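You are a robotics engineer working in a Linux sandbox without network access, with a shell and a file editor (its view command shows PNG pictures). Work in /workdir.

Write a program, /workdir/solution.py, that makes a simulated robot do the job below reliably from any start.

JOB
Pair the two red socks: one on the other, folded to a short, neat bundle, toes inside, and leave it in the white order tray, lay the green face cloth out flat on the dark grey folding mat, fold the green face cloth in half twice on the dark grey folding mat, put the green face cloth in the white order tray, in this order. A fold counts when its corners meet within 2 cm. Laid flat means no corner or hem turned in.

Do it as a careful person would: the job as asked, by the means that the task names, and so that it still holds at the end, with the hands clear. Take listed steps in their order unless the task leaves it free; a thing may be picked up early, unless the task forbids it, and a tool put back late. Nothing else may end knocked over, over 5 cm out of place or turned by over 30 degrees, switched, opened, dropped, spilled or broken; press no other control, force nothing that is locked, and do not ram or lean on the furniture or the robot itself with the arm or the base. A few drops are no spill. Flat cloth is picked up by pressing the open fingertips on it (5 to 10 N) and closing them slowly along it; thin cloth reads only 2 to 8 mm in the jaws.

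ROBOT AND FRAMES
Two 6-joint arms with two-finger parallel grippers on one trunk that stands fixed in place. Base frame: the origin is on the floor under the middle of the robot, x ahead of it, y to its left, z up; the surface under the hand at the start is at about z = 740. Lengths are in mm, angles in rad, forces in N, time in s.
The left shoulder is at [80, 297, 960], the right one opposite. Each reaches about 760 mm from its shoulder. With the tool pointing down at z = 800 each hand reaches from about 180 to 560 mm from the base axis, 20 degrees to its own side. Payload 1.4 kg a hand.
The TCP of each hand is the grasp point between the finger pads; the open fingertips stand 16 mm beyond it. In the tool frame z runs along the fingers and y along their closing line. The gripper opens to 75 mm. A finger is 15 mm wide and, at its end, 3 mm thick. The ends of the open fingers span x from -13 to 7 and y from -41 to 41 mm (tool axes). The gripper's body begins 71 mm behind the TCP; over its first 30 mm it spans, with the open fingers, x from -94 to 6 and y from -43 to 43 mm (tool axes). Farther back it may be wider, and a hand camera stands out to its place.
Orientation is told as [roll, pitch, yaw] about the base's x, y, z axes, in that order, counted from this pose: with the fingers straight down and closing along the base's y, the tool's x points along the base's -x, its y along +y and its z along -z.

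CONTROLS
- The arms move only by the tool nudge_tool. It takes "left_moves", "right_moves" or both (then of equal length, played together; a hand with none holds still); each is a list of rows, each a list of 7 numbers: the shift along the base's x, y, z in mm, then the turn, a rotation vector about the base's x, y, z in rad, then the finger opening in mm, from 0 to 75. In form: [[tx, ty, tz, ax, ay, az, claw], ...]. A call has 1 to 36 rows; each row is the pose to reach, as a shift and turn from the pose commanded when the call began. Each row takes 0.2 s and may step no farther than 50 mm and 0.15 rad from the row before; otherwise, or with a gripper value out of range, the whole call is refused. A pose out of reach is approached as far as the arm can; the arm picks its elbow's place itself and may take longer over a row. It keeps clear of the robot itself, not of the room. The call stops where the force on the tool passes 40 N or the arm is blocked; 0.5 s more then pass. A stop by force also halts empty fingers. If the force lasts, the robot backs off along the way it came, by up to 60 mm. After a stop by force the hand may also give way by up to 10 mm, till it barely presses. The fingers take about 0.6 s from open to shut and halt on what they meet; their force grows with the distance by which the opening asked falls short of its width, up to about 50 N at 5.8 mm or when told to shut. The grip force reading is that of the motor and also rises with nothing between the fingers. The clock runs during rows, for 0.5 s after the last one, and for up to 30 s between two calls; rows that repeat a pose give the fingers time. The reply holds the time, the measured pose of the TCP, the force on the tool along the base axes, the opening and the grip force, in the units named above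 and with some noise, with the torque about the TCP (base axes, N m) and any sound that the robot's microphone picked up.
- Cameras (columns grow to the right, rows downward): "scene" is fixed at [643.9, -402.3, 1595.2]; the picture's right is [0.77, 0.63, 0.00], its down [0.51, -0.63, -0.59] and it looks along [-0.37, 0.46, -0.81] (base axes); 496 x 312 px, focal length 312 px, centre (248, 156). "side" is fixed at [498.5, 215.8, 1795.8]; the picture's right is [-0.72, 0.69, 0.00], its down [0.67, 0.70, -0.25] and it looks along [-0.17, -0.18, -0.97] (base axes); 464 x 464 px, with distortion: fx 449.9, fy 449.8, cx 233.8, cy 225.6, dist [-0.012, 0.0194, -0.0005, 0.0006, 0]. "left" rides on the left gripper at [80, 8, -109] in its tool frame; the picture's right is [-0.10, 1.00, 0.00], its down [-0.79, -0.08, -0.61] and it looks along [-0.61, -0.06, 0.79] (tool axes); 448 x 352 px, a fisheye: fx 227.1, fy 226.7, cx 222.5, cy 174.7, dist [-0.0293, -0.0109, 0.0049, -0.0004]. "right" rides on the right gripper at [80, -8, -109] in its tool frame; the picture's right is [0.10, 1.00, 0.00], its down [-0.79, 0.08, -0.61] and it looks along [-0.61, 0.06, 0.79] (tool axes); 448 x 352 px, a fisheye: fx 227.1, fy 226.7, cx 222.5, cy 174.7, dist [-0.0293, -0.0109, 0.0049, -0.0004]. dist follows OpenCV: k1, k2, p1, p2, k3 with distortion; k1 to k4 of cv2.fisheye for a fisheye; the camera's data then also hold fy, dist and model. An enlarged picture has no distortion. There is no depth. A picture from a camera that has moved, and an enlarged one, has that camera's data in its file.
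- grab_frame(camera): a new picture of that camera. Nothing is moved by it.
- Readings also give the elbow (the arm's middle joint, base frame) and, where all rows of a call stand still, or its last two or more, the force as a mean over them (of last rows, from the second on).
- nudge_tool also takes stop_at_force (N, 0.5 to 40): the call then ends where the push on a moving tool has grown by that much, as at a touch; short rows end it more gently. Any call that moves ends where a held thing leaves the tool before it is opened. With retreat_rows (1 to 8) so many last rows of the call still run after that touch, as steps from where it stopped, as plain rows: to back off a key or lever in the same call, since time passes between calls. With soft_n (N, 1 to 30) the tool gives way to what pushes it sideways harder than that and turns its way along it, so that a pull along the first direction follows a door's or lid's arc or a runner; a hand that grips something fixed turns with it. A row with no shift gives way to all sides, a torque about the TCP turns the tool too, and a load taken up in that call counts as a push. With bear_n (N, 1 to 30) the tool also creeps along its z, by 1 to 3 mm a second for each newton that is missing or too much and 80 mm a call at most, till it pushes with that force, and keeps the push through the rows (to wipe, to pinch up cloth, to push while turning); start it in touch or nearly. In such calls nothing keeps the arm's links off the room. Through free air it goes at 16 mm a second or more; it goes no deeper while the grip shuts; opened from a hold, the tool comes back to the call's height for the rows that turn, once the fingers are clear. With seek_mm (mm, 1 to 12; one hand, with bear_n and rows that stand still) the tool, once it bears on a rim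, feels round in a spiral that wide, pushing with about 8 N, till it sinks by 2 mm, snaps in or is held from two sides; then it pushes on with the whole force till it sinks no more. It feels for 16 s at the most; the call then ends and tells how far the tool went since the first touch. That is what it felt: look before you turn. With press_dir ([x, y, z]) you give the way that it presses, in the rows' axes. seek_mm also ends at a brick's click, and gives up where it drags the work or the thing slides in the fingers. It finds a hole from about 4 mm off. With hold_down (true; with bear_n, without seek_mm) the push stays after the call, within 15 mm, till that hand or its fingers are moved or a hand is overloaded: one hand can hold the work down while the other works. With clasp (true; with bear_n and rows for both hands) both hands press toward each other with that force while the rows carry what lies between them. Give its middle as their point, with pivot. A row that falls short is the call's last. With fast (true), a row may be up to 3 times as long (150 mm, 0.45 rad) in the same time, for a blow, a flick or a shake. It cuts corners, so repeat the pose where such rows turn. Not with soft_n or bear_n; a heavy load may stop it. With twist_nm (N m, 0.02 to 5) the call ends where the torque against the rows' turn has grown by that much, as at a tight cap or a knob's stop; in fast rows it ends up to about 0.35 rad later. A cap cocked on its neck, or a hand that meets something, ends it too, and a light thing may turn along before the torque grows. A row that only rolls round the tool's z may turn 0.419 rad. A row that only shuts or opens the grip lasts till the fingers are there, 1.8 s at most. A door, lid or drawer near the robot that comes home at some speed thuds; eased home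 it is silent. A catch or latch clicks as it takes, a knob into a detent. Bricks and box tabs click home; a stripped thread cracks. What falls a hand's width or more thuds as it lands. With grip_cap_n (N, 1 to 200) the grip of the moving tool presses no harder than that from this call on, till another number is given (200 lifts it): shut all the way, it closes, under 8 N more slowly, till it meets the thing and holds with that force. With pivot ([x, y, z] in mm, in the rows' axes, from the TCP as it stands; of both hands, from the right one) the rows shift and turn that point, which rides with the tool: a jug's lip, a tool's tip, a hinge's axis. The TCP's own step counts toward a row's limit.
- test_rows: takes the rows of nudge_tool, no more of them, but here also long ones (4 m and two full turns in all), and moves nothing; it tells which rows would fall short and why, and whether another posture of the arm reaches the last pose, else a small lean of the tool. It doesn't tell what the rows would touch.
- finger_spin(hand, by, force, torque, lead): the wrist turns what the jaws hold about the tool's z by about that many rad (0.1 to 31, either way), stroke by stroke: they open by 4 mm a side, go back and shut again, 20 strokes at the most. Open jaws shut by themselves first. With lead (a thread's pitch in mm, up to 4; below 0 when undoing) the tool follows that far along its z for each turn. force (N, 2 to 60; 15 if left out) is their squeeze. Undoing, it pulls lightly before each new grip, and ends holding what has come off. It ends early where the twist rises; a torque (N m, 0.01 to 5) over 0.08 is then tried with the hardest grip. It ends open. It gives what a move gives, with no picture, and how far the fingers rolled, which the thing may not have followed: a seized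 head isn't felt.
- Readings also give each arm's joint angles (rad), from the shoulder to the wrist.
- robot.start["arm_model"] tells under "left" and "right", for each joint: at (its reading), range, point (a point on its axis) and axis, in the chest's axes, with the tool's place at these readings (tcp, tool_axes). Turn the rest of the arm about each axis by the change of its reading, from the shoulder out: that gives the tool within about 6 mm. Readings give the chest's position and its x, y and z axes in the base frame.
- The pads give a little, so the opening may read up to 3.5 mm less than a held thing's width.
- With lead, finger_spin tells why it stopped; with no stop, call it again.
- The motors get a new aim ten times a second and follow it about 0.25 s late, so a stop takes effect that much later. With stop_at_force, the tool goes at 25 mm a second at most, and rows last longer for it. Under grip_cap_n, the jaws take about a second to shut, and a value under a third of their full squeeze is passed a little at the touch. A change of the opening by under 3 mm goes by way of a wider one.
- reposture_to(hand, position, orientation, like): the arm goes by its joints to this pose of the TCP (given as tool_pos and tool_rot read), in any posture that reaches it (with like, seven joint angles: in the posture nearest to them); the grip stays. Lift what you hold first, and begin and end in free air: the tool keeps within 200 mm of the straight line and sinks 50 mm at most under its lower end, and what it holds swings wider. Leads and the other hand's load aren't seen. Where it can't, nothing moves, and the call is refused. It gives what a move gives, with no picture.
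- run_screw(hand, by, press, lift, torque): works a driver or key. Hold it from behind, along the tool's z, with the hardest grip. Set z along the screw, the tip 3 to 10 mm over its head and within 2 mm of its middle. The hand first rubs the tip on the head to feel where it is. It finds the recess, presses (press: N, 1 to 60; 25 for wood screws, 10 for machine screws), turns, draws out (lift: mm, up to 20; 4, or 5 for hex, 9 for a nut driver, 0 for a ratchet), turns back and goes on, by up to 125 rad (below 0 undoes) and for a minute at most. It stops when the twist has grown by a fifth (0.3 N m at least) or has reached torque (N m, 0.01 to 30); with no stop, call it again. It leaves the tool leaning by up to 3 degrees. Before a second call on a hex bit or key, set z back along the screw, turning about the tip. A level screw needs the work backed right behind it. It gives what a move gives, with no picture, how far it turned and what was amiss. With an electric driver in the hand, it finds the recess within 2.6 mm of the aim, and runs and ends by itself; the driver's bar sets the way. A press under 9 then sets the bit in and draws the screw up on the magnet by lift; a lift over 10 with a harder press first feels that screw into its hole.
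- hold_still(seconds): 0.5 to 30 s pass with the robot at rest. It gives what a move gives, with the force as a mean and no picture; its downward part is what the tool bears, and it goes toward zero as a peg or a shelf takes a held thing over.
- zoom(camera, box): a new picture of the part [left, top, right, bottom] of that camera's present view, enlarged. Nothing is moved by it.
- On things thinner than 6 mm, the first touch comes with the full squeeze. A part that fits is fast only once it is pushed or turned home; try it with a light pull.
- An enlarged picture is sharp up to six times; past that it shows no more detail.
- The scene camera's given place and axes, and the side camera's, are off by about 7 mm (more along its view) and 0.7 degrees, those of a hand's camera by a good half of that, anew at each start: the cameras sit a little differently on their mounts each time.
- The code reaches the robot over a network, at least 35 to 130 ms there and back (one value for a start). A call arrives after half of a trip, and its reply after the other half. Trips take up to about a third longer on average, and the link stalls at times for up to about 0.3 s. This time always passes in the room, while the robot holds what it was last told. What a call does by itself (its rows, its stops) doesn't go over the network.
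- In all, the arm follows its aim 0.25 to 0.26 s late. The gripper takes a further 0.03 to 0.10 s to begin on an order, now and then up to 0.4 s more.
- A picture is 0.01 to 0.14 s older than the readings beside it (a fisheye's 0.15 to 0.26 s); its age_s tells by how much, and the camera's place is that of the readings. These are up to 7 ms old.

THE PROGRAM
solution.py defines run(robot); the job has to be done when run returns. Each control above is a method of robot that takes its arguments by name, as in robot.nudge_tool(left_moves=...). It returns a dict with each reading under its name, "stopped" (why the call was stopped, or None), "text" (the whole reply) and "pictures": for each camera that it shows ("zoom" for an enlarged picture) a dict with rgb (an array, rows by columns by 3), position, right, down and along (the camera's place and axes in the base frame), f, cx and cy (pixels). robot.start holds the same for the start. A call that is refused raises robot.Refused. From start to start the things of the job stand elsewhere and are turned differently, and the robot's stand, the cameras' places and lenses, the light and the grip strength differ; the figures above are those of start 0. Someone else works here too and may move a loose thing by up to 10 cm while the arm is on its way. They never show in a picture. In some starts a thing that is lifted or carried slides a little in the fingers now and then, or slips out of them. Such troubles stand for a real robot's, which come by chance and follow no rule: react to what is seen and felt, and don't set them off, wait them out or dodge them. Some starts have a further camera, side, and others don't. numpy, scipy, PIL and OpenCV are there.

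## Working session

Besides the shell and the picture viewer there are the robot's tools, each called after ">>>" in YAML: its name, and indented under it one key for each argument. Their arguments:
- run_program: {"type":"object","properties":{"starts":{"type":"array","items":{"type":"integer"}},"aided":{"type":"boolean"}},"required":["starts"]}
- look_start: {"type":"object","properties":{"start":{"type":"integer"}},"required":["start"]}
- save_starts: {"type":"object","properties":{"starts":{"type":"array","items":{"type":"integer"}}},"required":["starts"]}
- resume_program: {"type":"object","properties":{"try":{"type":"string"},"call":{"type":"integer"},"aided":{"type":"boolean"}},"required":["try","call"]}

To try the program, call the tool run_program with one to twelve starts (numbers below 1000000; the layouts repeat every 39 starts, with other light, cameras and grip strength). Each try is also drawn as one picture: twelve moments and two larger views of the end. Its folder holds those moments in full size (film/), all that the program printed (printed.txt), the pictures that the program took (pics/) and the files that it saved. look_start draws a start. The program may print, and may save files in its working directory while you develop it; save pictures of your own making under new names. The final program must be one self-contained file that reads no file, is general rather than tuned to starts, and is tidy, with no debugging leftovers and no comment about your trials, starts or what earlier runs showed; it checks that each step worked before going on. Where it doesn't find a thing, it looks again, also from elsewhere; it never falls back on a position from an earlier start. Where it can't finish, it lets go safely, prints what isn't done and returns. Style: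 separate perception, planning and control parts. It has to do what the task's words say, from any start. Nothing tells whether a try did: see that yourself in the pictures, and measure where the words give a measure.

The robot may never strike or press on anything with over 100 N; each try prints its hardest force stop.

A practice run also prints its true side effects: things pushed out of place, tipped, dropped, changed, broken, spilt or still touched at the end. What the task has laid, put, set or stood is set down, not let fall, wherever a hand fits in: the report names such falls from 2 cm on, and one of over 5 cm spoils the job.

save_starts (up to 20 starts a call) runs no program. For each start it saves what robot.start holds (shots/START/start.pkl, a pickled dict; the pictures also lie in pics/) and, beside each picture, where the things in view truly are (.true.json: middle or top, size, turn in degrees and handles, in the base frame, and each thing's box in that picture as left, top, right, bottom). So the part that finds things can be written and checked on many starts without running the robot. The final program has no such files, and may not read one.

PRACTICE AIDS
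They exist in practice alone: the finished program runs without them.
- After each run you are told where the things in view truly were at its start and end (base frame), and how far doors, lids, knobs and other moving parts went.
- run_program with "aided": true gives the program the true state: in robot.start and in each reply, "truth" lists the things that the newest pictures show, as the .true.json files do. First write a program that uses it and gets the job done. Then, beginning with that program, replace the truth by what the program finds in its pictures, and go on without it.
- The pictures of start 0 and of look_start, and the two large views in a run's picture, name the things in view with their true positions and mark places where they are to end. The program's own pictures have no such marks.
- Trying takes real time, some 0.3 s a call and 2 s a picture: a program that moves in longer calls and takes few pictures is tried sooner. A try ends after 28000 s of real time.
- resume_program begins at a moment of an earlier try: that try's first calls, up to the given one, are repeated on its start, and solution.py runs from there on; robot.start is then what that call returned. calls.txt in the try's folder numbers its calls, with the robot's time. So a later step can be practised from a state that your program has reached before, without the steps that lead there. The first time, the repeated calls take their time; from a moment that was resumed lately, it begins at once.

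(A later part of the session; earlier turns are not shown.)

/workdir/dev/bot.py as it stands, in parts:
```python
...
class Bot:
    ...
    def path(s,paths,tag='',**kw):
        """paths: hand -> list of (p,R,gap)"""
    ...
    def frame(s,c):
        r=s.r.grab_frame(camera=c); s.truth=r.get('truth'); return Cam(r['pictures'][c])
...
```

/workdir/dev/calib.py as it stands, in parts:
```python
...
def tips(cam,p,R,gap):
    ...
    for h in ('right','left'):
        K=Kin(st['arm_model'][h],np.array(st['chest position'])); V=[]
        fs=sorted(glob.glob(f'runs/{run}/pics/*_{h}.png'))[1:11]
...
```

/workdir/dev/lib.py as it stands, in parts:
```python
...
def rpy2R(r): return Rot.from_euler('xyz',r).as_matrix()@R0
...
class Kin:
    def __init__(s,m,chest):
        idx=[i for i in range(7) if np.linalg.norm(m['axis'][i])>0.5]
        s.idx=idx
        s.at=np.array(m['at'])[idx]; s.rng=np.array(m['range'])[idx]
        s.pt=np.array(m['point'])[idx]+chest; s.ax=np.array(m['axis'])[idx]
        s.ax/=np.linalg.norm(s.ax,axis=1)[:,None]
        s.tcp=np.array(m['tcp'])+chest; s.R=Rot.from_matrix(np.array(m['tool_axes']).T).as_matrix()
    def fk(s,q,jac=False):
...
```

```bash
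cd /workdir; cat > dev/tipstat.py <<'E'
import sys; sys.path.insert(0,'/workdir/dev')
from calib import *
A=[]
for s in range(39):
    st=pickle.load(open(f'shots/{s}/start.pkl','rb'))
    for h in H:
        c=Cam(st['pictures'][h]); p=np.array(st[h+'_tool_pos']); R=rpy2R(st[h+'_tool_rot'])
        t=tips(c,p,R,75)
        if t[0] is None or t[1] is None: continue
        o=R.T@(c.p-p); row=[]
        for u in t:
            d=R.T@c.ray(u); row+=list((o+d*(16-o[2])/d[2])[:2])
        A.append(row)
A=np.array(A); print(len(A),np.median(A,0),np.percentile(A,[16,84],axis=0), np.percentile(A[:,3]-A[:,1],[16,50,84]))
E
python3 dev/tipstat.py
mkdir -p src; cat > src/p0_head.py <<'E'
"""Pairs two socks, lays out and folds a face cloth, and puts both in the order tray.

Lengths are in mm and angles in rad, in the robot's base frame.
"""
from collections import namedtuple
from itertools import combinations, permutations, product

import cv2
import numpy as np
from scipy import ndimage
from scipy.optimize import least_squares
from scipy.spatial import cKDTree
from scipy.spatial.transform import Rotation

HANDS = ("left", "right")
SIDE = {"left": 1.0, "right": -1.0}
MAT_Z = 742.0                       # height of the work surface
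TIP = np.array([3.0, 0.0, 16.0])    # middle between the fingertips, in the tool frame
UP = np.array([0.0, 0.0, 1.0])


class Unfinished(Exception):
    """A step of the job could not be done."""


# ======================================================================================
# Geometry
# ======================================================================================

Pose = namedtuple("Pose", "p R")


def turn(vector):
    return cv2.Rodrigues(np.asarray(vector, float))[0]


def turn_vector(matrix):
    return Rotation.from_matrix(matrix).as_rotvec()


def length(v):
    return np.linalg.norm(v, axis=-1)


def unit(v):
    return v / (np.linalg.norm(v, axis=-1, keepdims=True) + 1e-9)


def heading(v):
    return np.arctan2(v[..., 1], v[..., 0])


def direction(angle):
    return np.array([np.cos(angle), np.sin(angle)])


def left_of(v):
    return np.stack([-v[..., 1], v[..., 0]], -1)


def wrap(angle, period=2 * np.pi):
    return (angle + period / 2) % period - period / 2


def at_height(xy, z):
    xy = np.asarray(xy, float)[..., :2]
    return np.concatenate([xy, np.full(xy.shape[:-1] + (1,), float(z))], -1)


def tool_axes(yaw, lean=0.0):
    """Tool turned by yaw about the vertical, its fingers leaning that way; the closing line is level."""
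    return turn([0, 0, yaw]) @ turn([0, -lean, 0]) @ np.diag([-1.0, 1.0, -1.0])


class Rect(namedtuple("Rect", "x y yaw long wide")):
    """A rectangle on the table."""

    @property
    def centre(self):
        return np.array([self.x, self.y])

    @property
    def axes(self):
        return np.array([direction(self.yaw), direction(self.yaw + np.pi / 2)])

    @property
    def corners(self):
        signs = np.array([[-1, -1], [1, -1], [1, 1], [-1, 1]])
        return self.centre + (signs * [self.long / 2, self.wide / 2]) @ self.axes

    def margin(self, points):
        """How far inside the rectangle the points lie."""
        local = (np.asarray(points)[..., :2] - self.centre) @ self.axes.T
        return (np.array([self.long, self.wide]) / 2 - np.abs(local)).min(-1)

    @staticmethod
    def around(points):
        (x, y), (a, b), degrees = cv2.minAreaRect(np.asarray(points, np.float32))
        yaw = np.radians(degrees) + (np.pi / 2 if b > a else 0)
        return Rect(x, y, wrap(yaw, np.pi), max(a, b), min(a, b))


class View:
    """A picture with the camera that took it."""

    def __init__(self, picture):
        self.rgb = picture["rgb"]
        self.position = np.array(picture["position"], float)
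        u, _, v = np.linalg.svd([picture["right"], picture["down"], picture["along"]])
        self.axes = u @ v
        self.focal = np.array([picture["f"], picture.get("fy", picture["f"])])
        self.middle = np.array([picture["cx"], picture["cy"]]) - 0.5
        self.dist = picture.get("dist")
        self.fisheye = picture.get("model") == "fisheye"

    def placed(self, position, axes):
        view = View.__new__(View)
        view.__dict__.update(self.__dict__, position=position, axes=axes)
        return view

    def _distort(self, xy):
        if self.dist is None:
            return xy
        r2 = (xy ** 2).sum(-1, keepdims=True)
        if self.fisheye:
            return xy * (1 + r2 * np.polyval(self.dist[::-1], r2))
        k1, k2, p1, p2, k3 = self.dist
        cross = 2 * xy[..., :1] * xy[..., 1:]
        return xy * (1 + r2 * (k1 + r2 * (k2 + r2 * k3))) + cross * [p1, p2] + (r2 + 2 * xy ** 2) * [p2, p1]

    def pixels(self, points):
        q = (np.asarray(points, float) - self.position) @ self.axes.T
        if self.fisheye:
            xy = unit(q[..., :2]) * np.arctan2(length(q[..., :2]), q[..., 2])[..., None]
        else:
            xy = q[..., :2] / np.maximum(q[..., 2:], 1e-3)
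        return self._distort(xy) * self.focal + self.middle

    def rays(self, pixels):
        seen = (np.asarray(pixels, float) - self.middle) / self.focal
        xy = seen
        for _ in range(0 if self.dist is None else 6):
            xy = xy + seen - self._distort(xy)
        if self.fisheye:
            angle = length(xy)[..., None]
            return np.concatenate([unit(xy) * np.sin(angle), np.cos(angle)], -1) @ self.axes
        return unit(np.concatenate([xy, np.ones_like(xy[..., :1])], -1)) @ self.axes

    def on_plane(self, pixels, z):
        rays = self.rays(pixels)
        return (self.position + rays * (z - self.position[2]) / rays[..., 2:])[..., :2]

    def sample(self, image, points):
        """Values of an image of this view at points in space; NaN outside the picture."""
        uv = self.pixels(points)
        return ndimage.map_coordinates(np.asarray(image, np.float32), [uv[..., 1], uv[..., 0]],
                                       order=1, cval=np.nan)


class Grid:
    """A square-celled map of a part of the table; columns run along x and rows along y."""

    def __init__(self, low, high, cell):
        self.low, self.cell = np.asarray(low, float), cell
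        self.xy = np.stack(np.meshgrid(np.arange(low[0], high[0], cell), np.arange(low[1], high[1], cell)), -1)

    def warp(self, view, z):
        uv = view.pixels(at_height(self.xy, z)).astype(np.float32)
        return cv2.remap(view.rgb, uv[..., 0], uv[..., 1], cv2.INTER_LINEAR)

    def place(self, cells):
        return self.low + np.asarray(cells, float) * self.cell

    def cells(self, xy):
        return (np.asarray(xy, float)[..., :2] - self.low) / self.cell

    def outline(self, mask):
        """The outer contour of a mask's largest part, anticlockwise."""
        contours, _ = cv2.findContours(mask.astype(np.uint8), cv2.RETR_EXTERNAL, cv2.CHAIN_APPROX_NONE)
        contour = max(contours, key=cv2.contourArea)
        return self.place(contour[::1 if cv2.contourArea(contour, True) > 0 else -1, 0])


class Kinematics:
    """An arm's chain of joints."""

    def __init__(self, model, chest):
        self.joints = [i for i, axis in enumerate(model["axis"]) if length(np.array(axis)) > 0.5]
        self.rest = np.array(model["at"])[self.joints]
        self.limits = np.array(model["range"])[self.joints] + [0.05, -0.05]
        self.points = np.array(model["point"])[self.joints] + chest
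        self.axes = unit(np.array(model["axis"])[self.joints])
        self.tool = Pose(np.array(model["tcp"]) + chest,
                         Rotation.from_matrix(np.array(model["tool_axes"]).T).as_matrix())

    def forward(self, angles):
        """The TCP's pose, its Jacobian and the joints' places."""
        R, t, axes, points = np.eye(3), np.zeros(3), [], []
        for axis, point, change in zip(self.axes, self.points, angles - self.rest):
            axes.append(R @ axis)
            points.append(R @ point + t)
            R = R @ turn(axis * change)
            t = points[-1] - R @ point
        pose = Pose(R @ self.tool.p + t, R @ self.tool.R)
        return pose, np.vstack([np.cross(axes, pose.p - points).T, np.transpose(axes)]), np.array(points)

    def solve(self, pose):
        """Joint angles for a TCP pose, and by how much they fall short of it."""
        weight = np.repeat([1.0, 200.0], 3)
        angles = self.rest.copy()
        for _ in range(25):
            now, jacobian, _ = self.forward(angles)
            error = weight * np.r_[pose.p - now.p, cv2.Rodrigues(pose.R @ now.R.T)[0].ravel()]
            if length(error) < 0.5:
                break
            jacobian = jacobian * weight[:, None]
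            step = np.linalg.solve(jacobian.T @ jacobian + 100 * np.eye(6), jacobian.T @ error)
            angles = np.clip(angles + step * min(1, 0.5 / np.abs(step).max()), *self.limits.T)
        return angles, length(error)
E
cat > src/p1_calib.py <<'E'


# ======================================================================================
# Perception: colours, the mat, and calibration against it
# ======================================================================================

def colours(rgb, blur=0.7):
    """Redness and yellowness (log ratios, so shade has no say) and brightness."""
    image = cv2.GaussianBlur(rgb.astype(np.float32), (0, 0), blur) + 3
    r, g, b = np.log(image).transpose(2, 0, 1)
    return r - g, (r + g) / 2 - b, image.mean(2)


def red_mask(rgb):
    redness, _, bright = colours(rgb)
    return (redness > 0.33) & (bright > 22)


def green_mask(rgb):
    redness, yellowness, bright = colours(rgb)
    return (redness < -0.31) & (yellowness > 0.45 * redness - 0.05) & (bright > 12)


def parts(mask, least):
    """Connected parts of a mask with at least so many cells, largest first."""
    count, labels, stats, _ = cv2.connectedComponentsWithStats(mask.astype(np.uint8), connectivity=4)
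    order = sorted(range(1, count), key=lambda i: -stats[i, cv2.CC_STAT_AREA])
    return [labels == i for i in order if stats[i, cv2.CC_STAT_AREA] >= least]


def opened(mask, size):
    disc = cv2.getStructuringElement(cv2.MORPH_ELLIPSE, (size, size))
    return cv2.morphologyEx(mask.astype(np.uint8), cv2.MORPH_OPEN, disc) > 0


def grown(mask, size):
    return cv2.dilate(mask.astype(np.uint8), cv2.getStructuringElement(cv2.MORPH_ELLIPSE, (size, size))) > 0


BENCH = Grid((100, -600), (900, 700), 2.0)


def find_mat(view):
    """The dark grey rectangle that the bench's yellow top surrounds, roughly."""
    top = BENCH.warp(view, MAT_Z)
    redness, yellowness, bright = colours(top, 1.0)
    bench = (yellowness > 0.07) & (np.abs(redness - 0.04) < 0.15) & (bright > 70)
    if bench.sum() < 5000:
        return None
    level, tint = np.median(bright[bench]), np.median(yellowness[bench])
    grey = (np.abs(yellowness - tint + 0.36) < 0.15) & (np.abs(redness + 0.12) < 0.2)
    grey &= (bright > 0.33 * level) & (bright < 0.72 * level)
    best, best_score = None, 0.6
    for part in parts(opened(grey | grown(red_mask(top), 5), 9), 12000):
        rect = Rect.around(BENCH.xy[part])
        rim = grown(part, 13) & ~grown(part, 5)
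        score = part.sum() * BENCH.cell ** 2 / (rect.long * rect.wide) * min(1, 2 * bench[rim].mean())
        if score > best_score and rect.long < 520:
            best, best_score = rect, score
    return best


def mat_edges(view, mat, reach=45):
    """Pixels on the mat's edges near where they are expected, as (edge number, pixels)."""
    redness, yellowness, bright = colours(view.rgb)
    image = view.rgb.astype(np.float32)
    warmth = cv2.GaussianBlur(image[..., :2].mean(2) - image[..., 2], (0, 0), 0.6)
    across, found = np.arange(-reach, reach + 0.1, 0.5), []
    for number, (a, b) in enumerate(zip(mat.corners, np.roll(mat.corners, -1, 0))):
        along = np.arange(4, length(b - a) - 3, 4.0)
        points = at_height(a + along[:, None, None] * unit(b - a) - across[:, None] * left_of(unit(b - a)), MAT_Z)
        (red_in, red_out), (yellow_in, yellow_out), (bright_in, bright_out) = (
            (values[:, :-20], values[:, 20:]) for values in
            (view.sample(channel, points) for channel in (redness, yellowness, bright)))
        like_edge = (yellow_out - yellow_in > 0.2) & (np.abs(red_out - 0.04) < 0.2) & (np.abs(red_in + 0.12) < 0.18)
        like_edge &= (bright_in > 0.38 * bright_out) & (bright_in < 0.8 * bright_out)
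        slope = ndimage.gaussian_filter1d(view.sample(warmth, points), 3, axis=1, order=1)[:, 10:-10]
        slope = np.nan_to_num(np.where(like_edge, slope, 0))
        rows = np.nonzero(slope.max(1) > 1)[0]
        if len(rows) < 15:
            continue
        columns = slope[rows].argmax(1) + 10
        straight = on_one_line(along[rows], across[columns], 1.2)
        if straight.sum() >= 15:
            found.append((number, view.pixels(points[rows, columns][straight])))
    return found


def on_one_line(x, y, tolerance):
    """The largest set of points on one gently sloping line."""
    best = np.zeros(len(x), bool)
    for slope in np.arange(-0.2, 0.2, 0.004):
        rest = y - slope * x
        near = np.abs(rest[:, None] - rest) < tolerance
        best = max(best, near[near.sum(1).argmax()], key=np.sum)
    return best


def finger_end(sign, gap):
    return np.array([4.0, sign * (gap / 2 + 1.5), 16.0])


def find_fingertips(view, tool, gap):
    """Where the dark fingertips show in their hand's picture, as (side, pixel)."""
    bright, found = cv2.GaussianBlur(view.rgb.max(2).astype(np.float32), (0, 0), 0.5), []
    for sign in (-1, 1):
        x, y = np.round(view.pixels(tool.p + tool.R @ finger_end(sign, gap))).astype(int) - [24, 22]
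        window = bright[y:y + 62, x:x + 48]
        dark, behind = np.percentile(window, 6), np.median(window[:10])
        if behind < 1.8 * dark:
            continue
        finger = cv2.resize(window, None, fx=4, fy=4) < (dark + min(behind, 2.8 * dark)) / 2
        rows, columns = np.nonzero(parts(finger, 1)[0])
        end = rows < rows.min() + 8
        if rows.min() > 0 and np.ptp(columns[end]) < 32:
            found.append((sign, (np.array([columns[end].mean(), rows.min()]) + 0.5) / 4 - 0.5 + [x, y]))
    return found


Shot = namedtuple("Shot", "camera view edges tool jacobian tips gap")


class Calibration:
    """How far the cameras and the hands truly are from where they are said to be.

    A fixed camera has a shift and a turn. A hand has an offset for each joint, a shift and
    a turn of the whole arm, and a shift and a turn of its camera on the gripper.
    """

    FIXED_SPREAD = np.repeat([6.0, 0.009], 3)
    HAND_SPREAD = np.r_[np.repeat([0.015, 0.035], 3), np.repeat([6.0, 0.01, 3.0, 0.005], 3)]

    def __init__(self, cameras, mat):
        self.mat = mat
        self.spread = {name: self.HAND_SPREAD if name in HANDS else self.FIXED_SPREAD for name in cameras}
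        self.error = {name: 0 * spread for name, spread in self.spread.items()}

    def tool_error(self, hand, jacobian):
        error = self.error[hand]
        change = jacobian @ error[:6] + error[6:12]
        return change[:3], turn(change[3:])

    def true_tool(self, hand, read, jacobian):
        shift, twist = self.tool_error(hand, jacobian)
        return Pose(read.p + shift, twist @ read.R)

    def true_view(self, camera, view, tool=None, jacobian=None):
        error = self.error[camera]
        if camera not in HANDS:
            return view.placed(view.position + error[:3], view.axes @ turn(error[3:]))
        true = self.true_tool(camera, tool, jacobian)
        mount = tool.R.T @ (view.position - tool.p) + error[12:15]
        return view.placed(true.p + true.R @ mount, view.axes @ tool.R @ turn(error[15:]) @ true.R.T)

    def _misses(self, shot):
        view = self.true_view(shot.camera, shot.view, shot.tool, shot.jacobian)
        corners, misses = self.mat.corners, []
        for number, pixels in shot.edges:
            normal = left_of(unit(corners[(number + 1) % 4] - corners[number]))
            off = (view.on_plane(pixels, MAT_Z) - corners[number]) @ normal
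            misses.append(off / np.sqrt(len(off) * (1.5 if shot.camera in HANDS else 0.2)))
        for sign, pixel in shot.tips:
            true = self.true_tool(shot.camera, shot.tool, shot.jacobian)
            misses.append((view.pixels(true.p + true.R @ finger_end(sign, shot.gap)) - pixel) / 2)
        return misses

    def fit(self, shots):
        """Fits all errors and the mat to the mat's edges and the fingertips in the shots."""
        names, mat = list(self.spread), np.array(self.mat)
        splits = np.cumsum([len(self.spread[name]) for name in names])

        def misses(x):
            *errors, change = np.split(x, splits)
            self.error = {name: error * self.spread[name] for name, error in zip(names, errors)}
            self.mat = Rect(*(mat + change * [50, 50, 0.2, 50, 50]))
            return np.concatenate([x] + [miss for shot in shots for miss in self._misses(shot)])

        def outliers_lightly(squares):
            soft = 1 + squares / 0.5
            rho = np.array([0.5 * np.log(soft), 1 / soft, -2 / soft ** 2])
            rho[:, :splits[-1] + 5] = [squares[:splits[-1] + 5], np.ones(splits[-1] + 5), np.zeros(splits[-1] + 5)]
            return rho

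        rough = least_squares(misses, np.zeros(splits[-1] + 5), loss="soft_l1", max_nfev=8)
        misses(least_squares(misses, rough.x, loss=outliers_lightly, max_nfev=8).x)
E
cat > src/p5_control.py <<'E'


# ======================================================================================
# Control
# ======================================================================================

Way = namedtuple("Way", "p R gap", defaults=(None, None, None))


class Arm:
    """One arm: its readings, its commanded pose, and both as true poses of the fingertips."""

    def __init__(self, hand, start):
        self.hand = hand
        self.chain = Kinematics(start["arm_model"][hand], np.array(start["chest position"]))
        self.base = self.chain.points[0, :2]
        self.calibration = None
        self.update(start)
        self.command, self.gap = self.read, 75.0

    def update(self, reply):
        rotation = Rotation.from_euler("xyz", reply[self.hand + "_tool_rot"]).as_matrix()
        self.read = Pose(np.array(reply[self.hand + "_tool_pos"]), rotation @ tool_axes(0))
        self.angles = np.array(reply[self.hand + "_joint angles"])[self.chain.joints]
        self.jacobian = self.chain.forward(self.angles)[1]
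        self.opening = reply[self.hand + "_finger_gap"]
        self.force = np.array(reply.get(self.hand + "_mean force", reply[self.hand + "_contact_force"]))
        self.torque = np.array(reply[self.hand + "_ft_torque"])

    def _true_tip(self, tool):
        if self.calibration:
            tool = self.calibration.true_tool(self.hand, tool, self.jacobian)
        return Pose(tool.p + tool.R @ TIP, tool.R)

    @property
    def tip(self):
        """Where the fingertips are."""
        return self._true_tip(self.read)

    @property
    def aim(self):
        """Where the fingertips are told to be."""
        return self._true_tip(self.command)

    def command_for(self, tip):
        tool = Pose(tip.p - tip.R @ TIP, tip.R)
        if not self.calibration:
            return tool
        shift, twist = self.calibration.tool_error(self.hand, self.chain.forward(self.chain.solve(tool)[0])[1])
        return Pose(tool.p - shift, twist.T @ tool.R)

    def reaches(self, p, R):
        return self.chain.solve(Pose(p - R @ TIP, R))[1] < 1

    def recover_command(self):
        self.command = self.read


class Body:
    """Moves the hands and takes pictures, all in the calibrated frame."""

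    def __init__(self, robot):
        self.robot = robot
        self.arms = {hand: Arm(hand, robot.start) for hand in HANDS}
        self.plain = {name: View(picture) for name, picture in robot.start["pictures"].items()}
        self.fixed = [name for name in self.plain if name not in HANDS]
        self.calibration = None

    def use(self, calibration):
        self.calibration = calibration
        for arm in self.arms.values():
            arm.calibration = calibration

    def _play(self, rows, **options):
        """Plays rows of (commanded pose, opening) for each hand; returns why it stopped, or None."""
        for first in range(0, len(next(iter(rows.values()))), 36):
            moves = {}
            for hand in rows:
                start = self.arms[hand].command
                moves[hand + "_moves"] = [np.r_[pose.p - start.p, turn_vector(pose.R @ start.R.T), gap].tolist()
                                          for pose, gap in rows[hand][first:first + 36]]
            reply = self.robot.nudge_tool(**moves, **options)
            for hand, arm in self.arms.items():
                arm.update(reply)
                if hand in rows:
                    arm.command, arm.gap = rows[hand][first:first + 36][-1]
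                    short = any(key.startswith(hand + " hand out of reach") for key in reply)
                    if reply["stopped"] or short or "bear_n" in options:
                        arm.recover_command()
            if reply["stopped"]:
                return reply["stopped"]
        return None

    def move(self, ways, speed=220.0, rest=0, **options):
        """Leads each hand through its list of Ways, in step with the other; what a Way omits is kept."""
        rows = {hand: [] for hand in ways}
        now = {hand: (self.arms[hand].command, self.arms[hand].gap) for hand in ways}
        aims = {hand: self.arms[hand].aim for hand in ways}
        legs = list(zip(*ways.values()))
        for leg, leg_speed in zip(legs, np.broadcast_to(speed, len(legs))):
            goal = {}
            for hand, way in zip(ways, leg):
                aims[hand] = Pose(aims[hand].p if way.p is None else np.asarray(way.p, float),
                                  aims[hand].R if way.R is None else way.R)
                still = way.p is None and way.R is None
                goal[hand] = (now[hand][0] if still else self.arms[hand].command_for(aims[hand]),
                              now[hand][1] if way.gap is None else way.gap)
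            twists = {hand: turn_vector(goal[hand][0].R @ now[hand][0].R.T) for hand in ways}
            count = int(np.ceil(max(max(length(goal[hand][0].p - now[hand][0].p) / (0.2 * leg_speed),
                                        length(twists[hand]) / 0.14,
                                        abs(goal[hand][1] - now[hand][1]) / leg_speed * 5, 0.1) for hand in ways)))
            for hand, share in product(ways, np.arange(1, count + 1) / count):
                (a, gap_a), (b, gap_b) = now[hand], goal[hand]
                rows[hand].append((Pose(a.p + share * (b.p - a.p), turn(share * twists[hand]) @ a.R),
                                   float(np.clip(gap_a + share * (gap_b - gap_a), 0, 75))))
            now = goal
        return self._play({hand: r + r[-1:] * rest for hand, r in rows.items()}, **options)

    def shift(self, shifts, gap=None, **options):
        return self.move({hand: [Way(self.arms[hand].aim.p + shift, None, gap)] for hand, shift in shifts.items()},
                         **options)

    def bear(self, gaps, force):
        """Presses the fingertips down with that force while the openings run through their lists."""
        rows = {hand: [(self.arms[hand].command, float(gap)) for gap in gaps[hand]] for hand in gaps}
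        return self._play(rows, bear_n=force, press_dir=[0, 0, -1])

    def wait(self, seconds):
        reply = self.robot.hold_still(seconds=seconds)
        for arm in self.arms.values():
            arm.update(reply)

    def _true(self, camera, view):
        if not self.calibration:
            return view
        arm = self.arms.get(camera)
        return self.calibration.true_view(camera, view, *((arm.read, arm.jacobian) if arm else ()))

    def raw_picture(self, camera):
        return View(self.robot.grab_frame(camera=camera)["pictures"][camera])

    def picture(self, camera):
        return self._true(camera, self.raw_picture(camera))

    def raw_close_up(self, camera, points):
        """An enlarged picture of a fixed camera that holds the points."""
        pixels = self._true(camera, self.plain[camera]).pixels(points)
        size = np.array(self.plain[camera].rgb.shape[1::-1])
        low, high = np.clip(pixels.min(0), 0, size - 20), np.clip(pixels.max(0), 20, size)
        box = np.r_[low, np.maximum(high, low + 20)].round().astype(int).tolist()
        return View(self.robot.zoom(camera=camera, box=box)["pictures"]["zoom"])

    def close_up(self, camera, points):
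        return self._true(camera, self.raw_close_up(camera, points))

    def park(self, hands=HANDS):
        """Swings the empty hands up and aside, out of the cameras' way."""
        ways = {}
        for hand in hands:
            p = self.arms[hand].aim.p
            ways[hand] = [Way(at_height(p, max(p[2], 860))),
                          Way([230, 520 * SIDE[hand], 940], tool_axes(0.5 * SIDE[hand]), 75)]
        self.move(ways)
E
cat > src/p6_job.py <<'E'


# ======================================================================================
# The job
# ======================================================================================

def box_points(low, high, height=0.0):
    return np.array(list(product((low[0], high[0]), (low[1], high[1]), (MAT_Z, MAT_Z + height))))


def calibrate(body):
    """Finds the mat and measures the cameras' and the hands' errors against it."""
    body.park()
    mat = None
    for camera in body.fixed:
        mat = mat or find_mat(body.raw_picture(camera))
    if mat is None:
        raise Unfinished("the folding mat was not found")
    shots = []
    for camera in body.fixed:
        view = body.raw_close_up(camera, box_points(mat.corners.min(0) - 30, mat.corners.max(0) + 30))
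        shots.append(Shot(camera, view, mat_edges(view, mat), None, None, [], 0))
    for ahead, aside, z, yaw, lean in ((-70, 150, 930, -0.3, 0.2), (-70, 160, 825, -0.8, 0.0),
                                       (-40, 130, 825, 0.5, 0.1), (90, 140, 830, -0.3, 0.5)):
        body.move({hand: [Way(at_height(mat.centre + [ahead, aside * SIDE[hand]], z),
                              tool_axes(yaw * SIDE[hand], lean))] for hand in HANDS}, rest=4)
        for hand, arm in body.arms.items():
            view = body.raw_picture(hand)
            shots.append(Shot(hand, view, mat_edges(view, mat), arm.read, arm.jacobian,
                              find_fingertips(view, arm.read, arm.opening), arm.opening))
    calibration = Calibration(body.plain, mat)
    calibration.fit(shots)
    body.use(calibration)
    return shots
E
cat > dev/build.sh <<'E'
#!/bin/bash
cd /workdir; cat src/p*.py > dev/work.py
E
chmod +x dev/build.sh; dev/build.sh
cat > dev/hook.py <<'E'
"""development harness: logs every call, keeps the truth"""
import sys,os,pickle,time,json
import numpy as np, cv2
np.set_printoptions(precision=1,suppress=True,linewidth=200)
class Spy:
    def __init__(s,robot):
        s.r=robot; s.start=robot.start; s.Refused=robot.Refused; s.n=0; s.truth=robot.start.get('truth'); s.f=open('log.txt','w'); s.rec=[]; s.t0=time.time(); s.clock=0; s.body=None; s.quiet=False
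        s.number=int(os.getcwd().split('start')[-1].split('_')[0])
    def log(s,*a): print(*a,file=s.f,flush=True)
    def __getattr__(s,name):
        def call(**kw):
            r=getattr(s.r,name)(**kw); s.n+=1
            if r.get('truth'): s.truth=r['truth']
            s.clock=r.get('clock',s.clock)
            if name in('nudge_tool','hold_still'):
                s.rec.append((s.n,name,kw,{k:v for k,v in r.items() if k not in('pictures','truth','text')}))
                t=f"#{s.n} [{s.clock:.0f}|{time.time()-s.t0:.0f}] {name[:5]} {({k:v for k,v in kw.items() if 'moves' not in k and k!='press_dir'}) or ''}"
                for h in('left','right'):
                    if h+'_moves' in kw:
                        p=r[h+'_tool_pos']
                        if s.body:
                            s.body.arms[h].update(r); p=s.body.arms[h].tip.p
                        t+=f" {h[0].upper()}{len(kw[h+'_moves'])} {np.array(p)} Fz={r[h+'_contact_force'][2]} g={r[h+'_finger_gap']}/{r[h+'_gripper_force']:.0f}"
                if r['stopped']: t+=' STOP '+r['stopped'][:90]
                for k in r:
                    if 'reach' in k or 'sound' in k or 'clear' in k: t+=f' !{k[:24]}: {str(r[k])[-90:]}'
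                s.log(t)
            return r
        return call
    def things(s,name): return [t for t in (s.truth or []) if t['name']==name]
    def save(s): pickle.dump(s.rec,open('rec.pkl','wb'))
def saveimg(name,rgb): cv2.imwrite(name+'.png',np.ascontiguousarray(rgb[...,::-1]))
E
cat > solution.py <<'E'
import sys; sys.path.insert(0,'/workdir/dev')
from work import *
from hook import *
def run(robot):
    spy=Spy(robot); b=Body(spy); spy.body=b
    t=time.process_time()
    shots=calibrate(b)
    c=b.calibration
    pickle.dump((c,shots),open(f'/workdir/dev/cal_{spy.number}.pkl','wb'))
    spy.log('cpu',time.process_time()-t,'mat',np.array(c.mat),np.degrees(c.mat.yaw),spy.things('dark grey folding mat'))
    for s in shots: spy.log(s.camera,[(n,len(p)) for n,p in s.edges],len(s.tips),[float(np.sqrt((m**2).sum()).round(1)) for m in c._misses(s)])
    for k,v in c.error.items(): spy.log(k,v/c.spread[k])
    b.park()
    spy.save()
E
```

```text
75 [  5.6 -40.3   5.1  39.3] [[  3.  -43.5   2.7  36.5]
 [  9.  -35.9   7.6  42.1]] [76.5 79.5 83.4]
```

>>> run_program:
  starts: [0,2,10,12]
  aided: true

```text
start 0: the program ran to its end; ended at 23 s after 17 calls; force stops 0; side effects: none; picture: runs/005_start0/film.png
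truly, at the start (base frame, mm): white order tray top [390.0, 399.0, 745.0], turned 97.0 degrees; red sock middle [287.0, 130.0, 746.0]; red sock middle [437.0, 110.0, 746.0]; green face cloth middle [373.0, -164.0, 760.0]; dark grey folding mat top [350.0, 130.0, 742.0], turned 90.0 degrees; white order tray middle [390.0, 399.0, 761.0], turned -83.0 degrees; brown folding box lid flap middle [330.0, -357.0, 741.0], turned to 0.0 degrees (shut 90.0, open 0.0)
truly, at the end (base frame, mm): white order tray top [390.0, 399.0, 745.0], turned 97.0 degrees; red sock middle [287.0, 130.0, 746.0]; red sock middle [437.0, 110.0, 746.0]; green face cloth middle [373.0, -164.0, 760.0]; dark grey folding mat top [350.0, 130.0, 742.0], turned 90.0 degrees; brown folding box left back ear middle [217.0, -549.0, 741.0], turned to 0.0 degrees (shut 90.0, open 0.0); brown folding box left lid wing middle [228.0, -447.0, 741.0], turned to 0.0 degrees (shut 90.0, open 0.0); brown folding box back wall middle [330.0, -548.0, 741.0], turned to -0.0 degrees (shut 90.0, open 0.0); brown folding box lid middle [330.0, -450.0, 741.0], turned to 0.0 degrees (shut 90.0, open 0.0); brown folding box left side middle [217.0, -652.0, 741.0], turned to -0.0 degrees (shut 90.0, open 0.0); brown folding box middle [330.0, -652.0, 741.0], turned 0.0 degrees; white order tray middle [390.0, 399.0, 761.0], turned -83.0 degrees; brown folding box lid flap middle [330.0, -357.0, 741.0], turned to 0.0 degrees (shut 90.0, open 0.0); brown folding box right back ear middle [443.0, -549.0, 741.0], turned to 0.0 degrees (shut 90.0, open 0.0); brown folding box right lid wing middle [432.0, -447.0, 741.0], turned to 0.0 degrees (shut 90.0, open 0.0); brown folding box left front ear middle [217.0, -754.0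, 741.0], turned to -0.0 degrees (shut 90.0, open 0.0)
truly, parts that move: brown folding box lid flap turns from 90 (shut) to 0 (open) degrees: 0 at the start, 0 to 0 on the way, 0 at the end; brown folding box left back ear turns from 90 (shut) to 0 (open) degrees: 0 at the start, 0 to 0 on the way, 0 at the end; brown folding box left lid wing turns from 90 (shut) to 0 (open) degrees: 0 at the start, 0 to 0 on the way, 0 at the end; brown folding box back wall turns from 90 (shut) to 0 (open) degrees: -0 at the start, -0 to -0 on the way, -0 at the end; brown folding box left side turns from 90 (shut) to 0 (open) degrees: -0 at the start, -0 to -0 on the way, -0 at the end; brown folding box lid turns from 90 (shut) to 0 (open) degrees: 0 at the start, 0 to 0 on the way, 0 at the end; brown folding box right back ear turns from 90 (shut) to 0 (open) degrees: 0 at the start, 0 to 0 on the way, 0 at the end; brown folding box right lid wing turns from 90 (shut) to 0 (open) degrees: 0 at the start, 0 to 0 on the way, 0 at the end

start 2: the program ran to its end; ended at 23 s after 17 calls; force stops 0; side effects: none; picture: runs/005_start2/film.png
truly, at the start (base frame, mm): white order tray top [450.0, 265.0, 744.0], turned 90.0 degrees; red sock middle [387.0, -20.0, 746.0]; red sock middle [537.0, -40.0, 746.0]; green face cloth middle [414.0, -303.0, 760.0]; dark grey folding mat top [450.0, -20.0, 742.0], turned 90.0 degrees; white order tray middle [450.0, 265.0, 760.0], turned -90.0 degrees; brown folding box lid flap middle [430.0, -507.0, 741.0], turned to 0.0 degrees (shut 90.0, open 0.0)
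truly, at the end (base frame, mm): white order tray top [450.0, 265.0, 744.0], turned 90.0 degrees; red sock middle [387.0, -20.0, 746.0]; red sock middle [537.0, -40.0, 746.0]; green face cloth middle [414.0, -303.0, 760.0]; dark grey folding mat top [450.0, -20.0, 742.0], turned 90.0 degrees; brown folding box left lid wing middle [328.0, -597.0, 741.0], turned to 0.0 degrees (shut 90.0, open 0.0); brown folding box lid flap middle [430.0, -507.0, 741.0], turned to 0.0 degrees (shut 90.0, open 0.0); brown folding box left back ear middle [317.0, -699.0, 741.0], turned to 0.0 degrees (shut 90.0, open 0.0); brown folding box lid middle [430.0, -600.0, 741.0], turned to 0.0 degrees (shut 90.0, open 0.0); brown folding box back wall middle [430.0, -698.0, 741.0], turned to -0.0 degrees (shut 90.0, open 0.0); brown folding box left side middle [317.0, -802.0, 741.0], turned to -0.0 degrees (shut 90.0, open 0.0); blue t-shirt middle [504.0, 670.0, 742.0]; brown folding box right lid wing middle [532.0, -597.0, 741.0], turned to 0.0 degrees (shut 90.0, open 0.0); white order tray middle [450.0, 265.0, 760.0], turned -90.0 degrees; brown folding box middle [430.0, -802.0, 741.0], turned 0.0 degrees; brown folding box right back ear middle [543.0, -699.0, 741.0], turned to 0.0 degrees (shut 90.0, open 0.0)
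truly, parts that move: brown folding box lid flap turns from 90 (shut) to 0 (open) degrees: 0 at the start, 0 to 0 on the way, 0 at the end; brown folding box left lid wing turns from 90 (shut) to 0 (open) degrees: 0 at the start, 0 to 0 on the way, 0 at the end; brown folding box left back ear turns from 90 (shut) to 0 (open) degrees: 0 at the start, 0 to 0 on the way, 0 at the end; brown folding box lid turns from 90 (shut) to 0 (open) degrees: 0 at the start, 0 to 0 on the way, 0 at the end; brown folding box back wall turns from 90 (shut) to 0 (open) degrees: -0 at the start, -0 to -0 on the way, -0 at the end; brown folding box left side turns from 90 (shut) to 0 (open) degrees: -0 at the start, -0 to -0 on the way, -0 at the end; brown folding box right lid wing turns from 90 (shut) to 0 (open) degrees: 0 at the start, 0 to 0 on the way, 0 at the end; brown folding box right back ear turns from 90 (shut) to 0 (open) degrees: 0 at the start, 0 to 0 on the way, 0 at the end

start 10: the program ran to its end; ended at 23 s after 17 calls; force stops 0; side effects: none; picture: runs/005_start10/film.png
truly, at the start (base frame, mm): white order tray top [450.0, 265.0, 744.0], turned 90.0 degrees; red sock middle [387.0, -20.0, 746.0]; red sock middle [537.0, -40.0, 746.0]; green face cloth middle [469.0, -304.0, 759.0]; dark grey folding mat top [450.0, -20.0, 742.0], turned 90.0 degrees; white order tray middle [450.0, 265.0, 760.0], turned -90.0 degrees
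truly, at the end (base frame, mm): white order tray top [450.0, 265.0, 744.0], turned 90.0 degrees; red sock middle [387.0, -20.0, 746.0]; red sock middle [537.0, -40.0, 746.0]; green face cloth middle [469.0, -304.0, 759.0]; dark grey folding mat top [450.0, -20.0, 742.0], turned 90.0 degrees; brown folding box left lid wing middle [328.0, -597.0, 741.0], turned to 0.0 degrees (shut 90.0, open 0.0); brown folding box lid flap middle [430.0, -507.0, 741.0], turned to 0.0 degrees (shut 90.0, open 0.0); brown folding box left back ear middle [317.0, -699.0, 741.0], turned to 0.0 degrees (shut 90.0, open 0.0); brown folding box lid middle [430.0, -600.0, 741.0], turned to 0.0 degrees (shut 90.0, open 0.0); brown folding box back wall middle [430.0, -698.0, 741.0], turned to -0.0 degrees (shut 90.0, open 0.0); brown folding box left side middle [317.0, -802.0, 741.0], turned to -0.0 degrees (shut 90.0, open 0.0); brown folding box right lid wing middle [532.0, -597.0, 741.0], turned to 0.0 degrees (shut 90.0, open 0.0); blue t-shirt middle [504.0, 670.0, 742.0]; white order tray middle [450.0, 265.0, 760.0], turned -90.0 degrees; brown folding box middle [430.0, -802.0, 741.0], turned 0.0 degrees; brown folding box right back ear middle [543.0, -699.0, 741.0], turned to 0.0 degrees (shut 90.0, open 0.0)
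truly, parts that move: brown folding box left lid wing turns from 90 (shut) to 0 (open) degrees: 0 at the start, 0 to 0 on the way, 0 at the end; brown folding box lid flap turns from 90 (shut) to 0 (open) degrees: 0 at the start, 0 to 0 on the way, 0 at the end; brown folding box left back ear turns from 90 (shut) to 0 (open) degrees: 0 at the start, 0 to 0 on the way, 0 at the end; brown folding box lid turns from 90 (shut) to 0 (open) degrees: 0 at the start, 0 to 0 on the way, 0 at the end; brown folding box back wall turns from 90 (shut) to 0 (open) degrees: -0 at the start, -0 to -0 on the way, -0 at the end; brown folding box left side turns from 90 (shut) to 0 (open) degrees: -0 at the start, -0 to -0 on the way, -0 at the end; brown folding box right lid wing turns from 90 (shut) to 0 (open) degrees: 0 at the start, 0 to 0 on the way, 0 at the end; brown folding box right back ear turns from 90 (shut) to 0 (open) degrees: 0 at the start, 0 to 0 on the way, 0 at the end

start 12: the program ran to its end; ended at 22 s after 17 calls; force stops 0; side effects: none; picture: runs/005_start12/film.png
truly, at the start (base frame, mm): white order tray top [500.0, 415.0, 744.0], turned 90.0 degrees; red sock middle [437.0, 130.0, 746.0]; red sock middle [587.0, 110.0, 746.0]; green face cloth middle [494.0, -138.0, 759.0]; dark grey folding mat top [500.0, 130.0, 742.0], turned 90.0 degrees; white order tray middle [500.0, 415.0, 760.0], turned -90.0 degrees
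truly, at the end (base frame, mm): white order tray top [500.0, 415.0, 744.0], turned 90.0 degrees; red sock middle [437.0, 130.0, 746.0]; red sock middle [587.0, 110.0, 746.0]; green face cloth middle [494.0, -138.0, 759.0]; dark grey folding mat top [500.0, 130.0, 742.0], turned 90.0 degrees; white order tray middle [500.0, 415.0, 760.0], turned -90.0 degrees; brown folding box lid flap middle [480.0, -357.0, 741.0], turned to 0.0 degrees (shut 90.0, open 0.0); brown folding box right lid wing middle [582.0, -447.0, 741.0], turned to 0.0 degrees (shut 90.0, open 0.0)
truly, parts that move: brown folding box left back ear turns from 90 (shut) to 0 (open) degrees: 0 at the start, 0 to 0 on the way, 0 at the end; brown folding box left lid wing turns from 90 (shut) to 0 (open) degrees: 0 at the start, 0 to 0 on the way, 0 at the end; brown folding box left side turns from 90 (shut) to 0 (open) degrees: -0 at the start, -0 to -0 on the way, -0 at the end; brown folding box back wall turns from 90 (shut) to 0 (open) degrees: -0 at the start, -0 to -0 on the way, -0 at the end; brown folding box lid turns from 90 (shut) to 0 (open) degrees: 0 at the start, 0 to 0 on the way, 0 at the end; brown folding box left front ear turns from 90 (shut) to 0 (open) degrees: -0 at the start, -0 to -0 on the way, -0 at the end; brown folding box lid flap turns from 90 (shut) to 0 (open) degrees: 0 at the start, 0 to 0 on the way, 0 at the end; brown folding box front wall turns from 90 (shut) to 0 (open) degrees: -0 at the start, -0 to -0 on the way, -0 at the end
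```

```bash
cd /workdir; for s in 0 2 10 12; do grep -v '^#' runs/005_start$s/log.txt | cut -c1-170 | sed -n '1,2p;4,5p;12,15p'; grep '!' runs/005_start$s/log.txt; done; tail -1 runs/005_start0/log.txt
```

```text
cpu 3.535480165 mat [356.4 131.6  -0.  389.2 329.3] -0.06862301135224287 [{'name': 'dark grey folding mat', 'top': [350.0, 130.0, 742.0], 'size': [330.0, 390.0], 'yaw': 9
scene [(0, 95), (1, 80), (2, 34), (3, 80)] 0 [0.3, 0.1, 0.6, 0.5]
left [(0, 81), (1, 52), (2, 17)] 2 [0.5, 0.3, 1.6, 0.2, 2.6]
right [(0, 74), (1, 60)] 2 [0.3, 0.3, 0.4, 0.4]
scene [ 0.3 -0.2 -0.2 -0.3  1.  -1.3]
right [-0.1 -0.1 -0.1 -1.  -0.5 -0.2 -0.7  0.1 -0.4  0.3 -0.5  0.   1.3  0.9 -0.8  1.1 -0.6  0.4]
left [ 0.3  0.   0.  -0.6  0.  -0.   0.2  0.1 -0.2  0.3 -0.5  0.1  0.2 -0.7 -1.8 -0.7 -0.8  0. ]
side [ 0.3  0.  -0.4 -0.1  0.3  0.5]
cpu 4.827093635 mat [447.1 -23.3  -0.  387.1 326.6] -0.2216802097148594 [{'name': 'dark grey folding mat', 'top': [450.0, -20.0, 742.0], 'size': [330.0, 390.0], 'yaw': 90
scene [(0, 94), (1, 79), (3, 79)] 0 [0.2, 0.4, 0.6]
left [(0, 79), (1, 43), (2, 86), (3, 67)] 2 [0.6, 0.8, 0.3, 0.8, 0.4, 1.7]
right [(0, 81), (1, 61), (2, 68), (3, 62)] 2 [0.3, 0.5, 0.2, 0.7, 0.6, 1.5]
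scene [-0.1 -0.4  0.1  0.3  0.1 -0.8]
right [ 0.8 -0.  -0.  -0.5  0.9  1.1 -0.8 -0.5 -0.4 -0.2 -1.   0.2 -1.8 -0.2 -1.8  0.3 -0.3 -0.1]
left [ 0.   0.5  0.1  0.8 -1.2  1.2  1.2  0.6 -0.3 -0.3 -0.1  0.5  0.8  0.2 -1.1 -0.3 -0.3  0.2]
side [-0.3  0.3 -0.6  0.1 -0.8  0.2]
cpu 4.457943696 mat [453.1 -20.9  -0.  386.1 326.9] -0.4896562793242553 [{'name': 'dark grey folding mat', 'top': [450.0, -20.0, 742.0], 'size': [330.0, 390.0], 'yaw': 90
scene [(0, 90), (1, 81), (2, 95), (3, 81)] 0 [0.5, 0.3, 0.5, 0.3]
left [(0, 72), (1, 58), (2, 81), (3, 58)] 2 [1.2, 0.4, 1.1, 1.3, 0.1, 2.6]
right [(0, 86), (1, 57), (2, 81), (3, 69)] 2 [0.6, 0.8, 0.3, 0.9, 0.5, 0.2]
scene [ 0.4  0.3 -0.6  0.5  1.   0.2]
right [ 0.2  0.3 -0.3  0.   0.5  1.5  0.2 -0.1 -0.2  0.1 -0.9 -0.4  1.4  0.3 -2.3  0.1 -0.8 -0.2]
left [ 0.4  0.5 -0.6 -1.4 -0.4  0.8 -0.8  0.1 -0.4 -0.  -1.  -0.2 -0.7 -0.1 -0.4  0.6  0.8  0.1]
side [ 0.1 -0.2 -0.7 -0.1  0.4  0.7]
cpu 4.419077535 mat [500.9 133.1   0.  391.6 331.5] 0.09435873723055282 [{'name': 'dark grey folding mat', 'top': [500.0, 130.0, 742.0], 'size': [330.0, 390.0], 'yaw': 90
scene [(0, 75), (1, 81), (3, 81)] 0 [0.7, 0.6, 0.7]
left [(0, 58), (1, 59), (2, 82), (3, 60)] 2 [0.5, 0.9, 1.0, 0.2, 0.3, 3.1]
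right [(0, 60), (1, 53), (2, 82), (3, 56)] 2 [0.5, 0.3, 0.8, 1.5, 2.9, 0.3]
scene [ 0.4  0.  -0.6 -0.  -0.1  0.5]
right [ 0.5  0.5 -0.1  0.   0.5  2.2  0.8 -0.2 -0.3 -0.3 -0.5 -0.2  0.4  0.3 -0.2 -0.8  1.4 -0.3]
left [ 0.6 -0.   0.1 -0.9  0.5  0.7 -0.9  0.4  0.1  0.4 -0.7  0.2  0.3  0.4 -0.8 -0.7 -1.3 -0. ]
side [-0.3 -0.2 -0.7  0.1 -0.6 -0.2]
#17 [22|34] nudge  L16 [595.8 262.1 854.6] Fz=-2.3 g=75.1/0 R16 [592.5 -14.3 823.5] Fz=0.7 g=74.9/0 !right hand out of reach,: row 1 (row 1: the arm is stretched; short by 36.0 mm and 0.0 rad)
#17 [23|35] nudge  L15 [232.8 519.5 937.5] Fz=-1.1 g=75.0/0 R15 [ 233.2 -518.5  939.3] Fz=-2.0 g=75.0/0
```

```bash
cd /workdir; cat > dev/stiff.py <<'E'
import sys; sys.path.insert(0,'/workdir/dev')
from work import *
from hook import *
np.set_printoptions(precision=2)
D=[]
for s in (0,2,10,12):
    st=pickle.load(open(f'shots/{s}/start.pkl','rb')); rec=pickle.load(open(f'runs/005_start{s}/rec.pkl','rb'))
    for h in HANDS:
        a=Arm(h,st); cmd=a.read
        for n,name,kw,r in rec:
            if any('reach' in k and h in k for k in r): break
            row=np.array(kw[h+'_moves'][-1]); cmd=Pose(cmd.p+row[:3],turn(row[3:6])@cmd.R); a.update(r)
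            J=a.jacobian; e=np.r_[a.read.p-cmd.p,turn_vector(a.read.R@cmd.R.T)]
            dq=np.linalg.solve(J,e); tau=J.T@np.r_[a.force/1000,a.torque]
            D.append((dq,tau,J,e,h+'_mean force' in r))
dq=np.array([d[0] for d in D]); tau=np.array([d[1] for d in D])
c=(dq*tau).sum(0)/(tau*tau).sum(0); print('kp',1/c,'corr',[np.corrcoef(dq[:,i],tau[:,i])[0,1].round(2) for i in range(6)],'tau sd',tau.std(0),'mean dq',dq.mean(0)*57, 'mean tau',tau.mean(0))
E_=np.array([d[3][:3] for d in D]); P=np.array([(d[2]@(c*d[1]))[:3] for d in D]); m=np.array([d[4] for d in D])
print('raw',E_.std(0),'resid',(E_-P)[m].std(0),(E_-P)[~m].std(0),(E_-P).mean(0))
E
python3 dev/stiff.py
```

```text
kp [   13.41    13.93   -58.09 -3607.88    53.18    42.41] corr [np.float64(0.27), np.float64(0.27), np.float64(-0.06), np.float64(0.04), np.float64(0.16), np.float64(0.07)] tau sd [0.25 0.61 1.1  0.72 0.11 0.12] mean dq [ 0.59  0.69 -1.42 -0.05 -0.08 -0.06] mean tau [ 0.04  0.33  1.2   0.9  -0.05  0.03]
raw [51.85 36.16 13.52] resid [ 6.06  8.   14.86] [90.43 58.91 12.29] [ 2.99 -5.5   3.65]
```

```bash
cd /workdir; cut -c1-200 runs/005_start2/log.txt | grep '^#'; python3 - <<'E'
import pickle
rec=pickle.load(open('runs/005_start2/rec.pkl','rb'))
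for n,name,kw,r in rec: print(n,len(kw['left_moves']),[round(x,2) for x in kw['left_moves'][-1]],r['left_tool_pos'])
E
```

```text
#1 [3|2] nudge  L11 [224.4 516.2 939.9] Fz=-2.4 g=74.9/0 R11 [ 227.3 -518.2  941.6] Fz=-2.2 g=74.9/0
#5 [7|8] nudge  L14 [369.9 136.6 931.2] Fz=-1.7 g=74.9/0 R14 [ 367.6 -166.8  930.8] Fz=-1.3 g=74.9/0
#8 [9|12] nudge  L8 [376.6 148.1 832.3] Fz=2.5 g=74.9/0 R8 [ 377.1 -176.8  831. ] Fz=1.2 g=74.9/0
#11 [13|17] nudge  L14 [401.1 112.8 828.5] Fz=1.3 g=74.9/0 R14 [ 398.3 -140.7  828.5] Fz=0.9 g=74.9/0
#14 [16|22] nudge  L11 [526.4 125.9 833.5] Fz=0.0 g=74.9/0 R11 [ 526.  -154.8  834.6] Fz=1.9 g=74.9/0
#17 [23|33] nudge  L13 [232.9 519.  937.4] Fz=-2.1 g=74.9/0 R13 [ 232.6 -518.9  940.5] Fz=-2.0 g=74.9/0
1 11 [-23.77, 431.74, -64.7, 0.01, 0.0, 0.51, 75.0] [227.2, 517.7, 955.9]
5 14 [140.71, -384.93, -9.72, 0.02, -0.2, -0.8, 75.0] [369.8, 136.7, 947.5]
8 8 [2.32, 7.78, -105.28, 0.11, 0.17, -0.5, 75.0] [378.5, 146.0, 848.3]
11 14 [29.13, -27.18, 0.22, -0.02, -0.11, 1.3, 75.0] [402.3, 113.6, 844.7]
14 11 [123.97, 10.82, 4.26, 0.04, -0.41, -0.79, 75.0] [521.7, 127.2, 849.0]
17 13 [-304.97, 401.5, 114.12, 0.02, 0.49, 0.75, 75.0] [226.2, 528.3, 957.9]
```

```bash
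cd /workdir; sed -i 's/            D.append/            if np.abs(e[:3]).max()>15: print(s,h,n,e,[k for k in r if len(k)>24 and "allow" not in k]); break\n            D.append/' dev/stiff.py; python3 dev/stiff.py;  cut -c1-250 runs/005_start0/log.txt | grep '^#'
```

```text
12 left 17 [ 356.37 -250.04  -89.28    0.09   -0.54   -0.75] ['right hand out of reach, approached as far as the arm can']
kp [  61.92  -88.01  132.09 1604.08   69.46    9.84] corr [np.float64(0.73), np.float64(-0.09), np.float64(0.26), np.float64(0.06), np.float64(0.16), np.float64(0.84)] tau sd [0.25 0.6  1.11 0.73 0.11 0.12] mean dq [ 0.04 -0.85  0.66  0.01 -0.04  0.33] mean tau [ 0.03  0.31  1.19  0.9  -0.05  0.03]
raw [3.46 2.34 2.9 ] resid [1.8  1.81 3.23] [3.59 1.98 0.94] [0.27 0.08 3.32]
#1 [3|2] nudge  L12 [229.7 520.3 941.2] Fz=-1.4 g=75.0/0 R12 [ 225.3 -520.4  939.3] Fz=-2.1 g=75.0/0
#5 [7|8] nudge  L16 [280.9 302.7 930.9] Fz=2.3 g=75.0/0 R16 [279.3  -2.3 933.2] Fz=-2.7 g=75.0/0
#8 [10|12] nudge  L8 [284.1 311.3 829.7] Fz=1.9 g=75.0/0 R8 [282.7  -6.4 832.4] Fz=2.1 g=75.0/0
#11 [13|18] nudge  L14 [306.2 280.4 825.2] Fz=0.4 g=75.0/0 R14 [310.1  25.5 828.2] Fz=0.1 g=75.0/0
#14 [16|23] nudge  L11 [435.3 289.5 829.1] Fz=0.9 g=75.0/0 R11 [440.6  17.2 840.7] Fz=2.0 g=75.0/0
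#17 [23|35] nudge  L15 [232.8 519.5 937.5] Fz=-1.1 g=75.0/0 R15 [ 233.2 -518.5  939.3] Fz=-2.0 g=75.0/0
```

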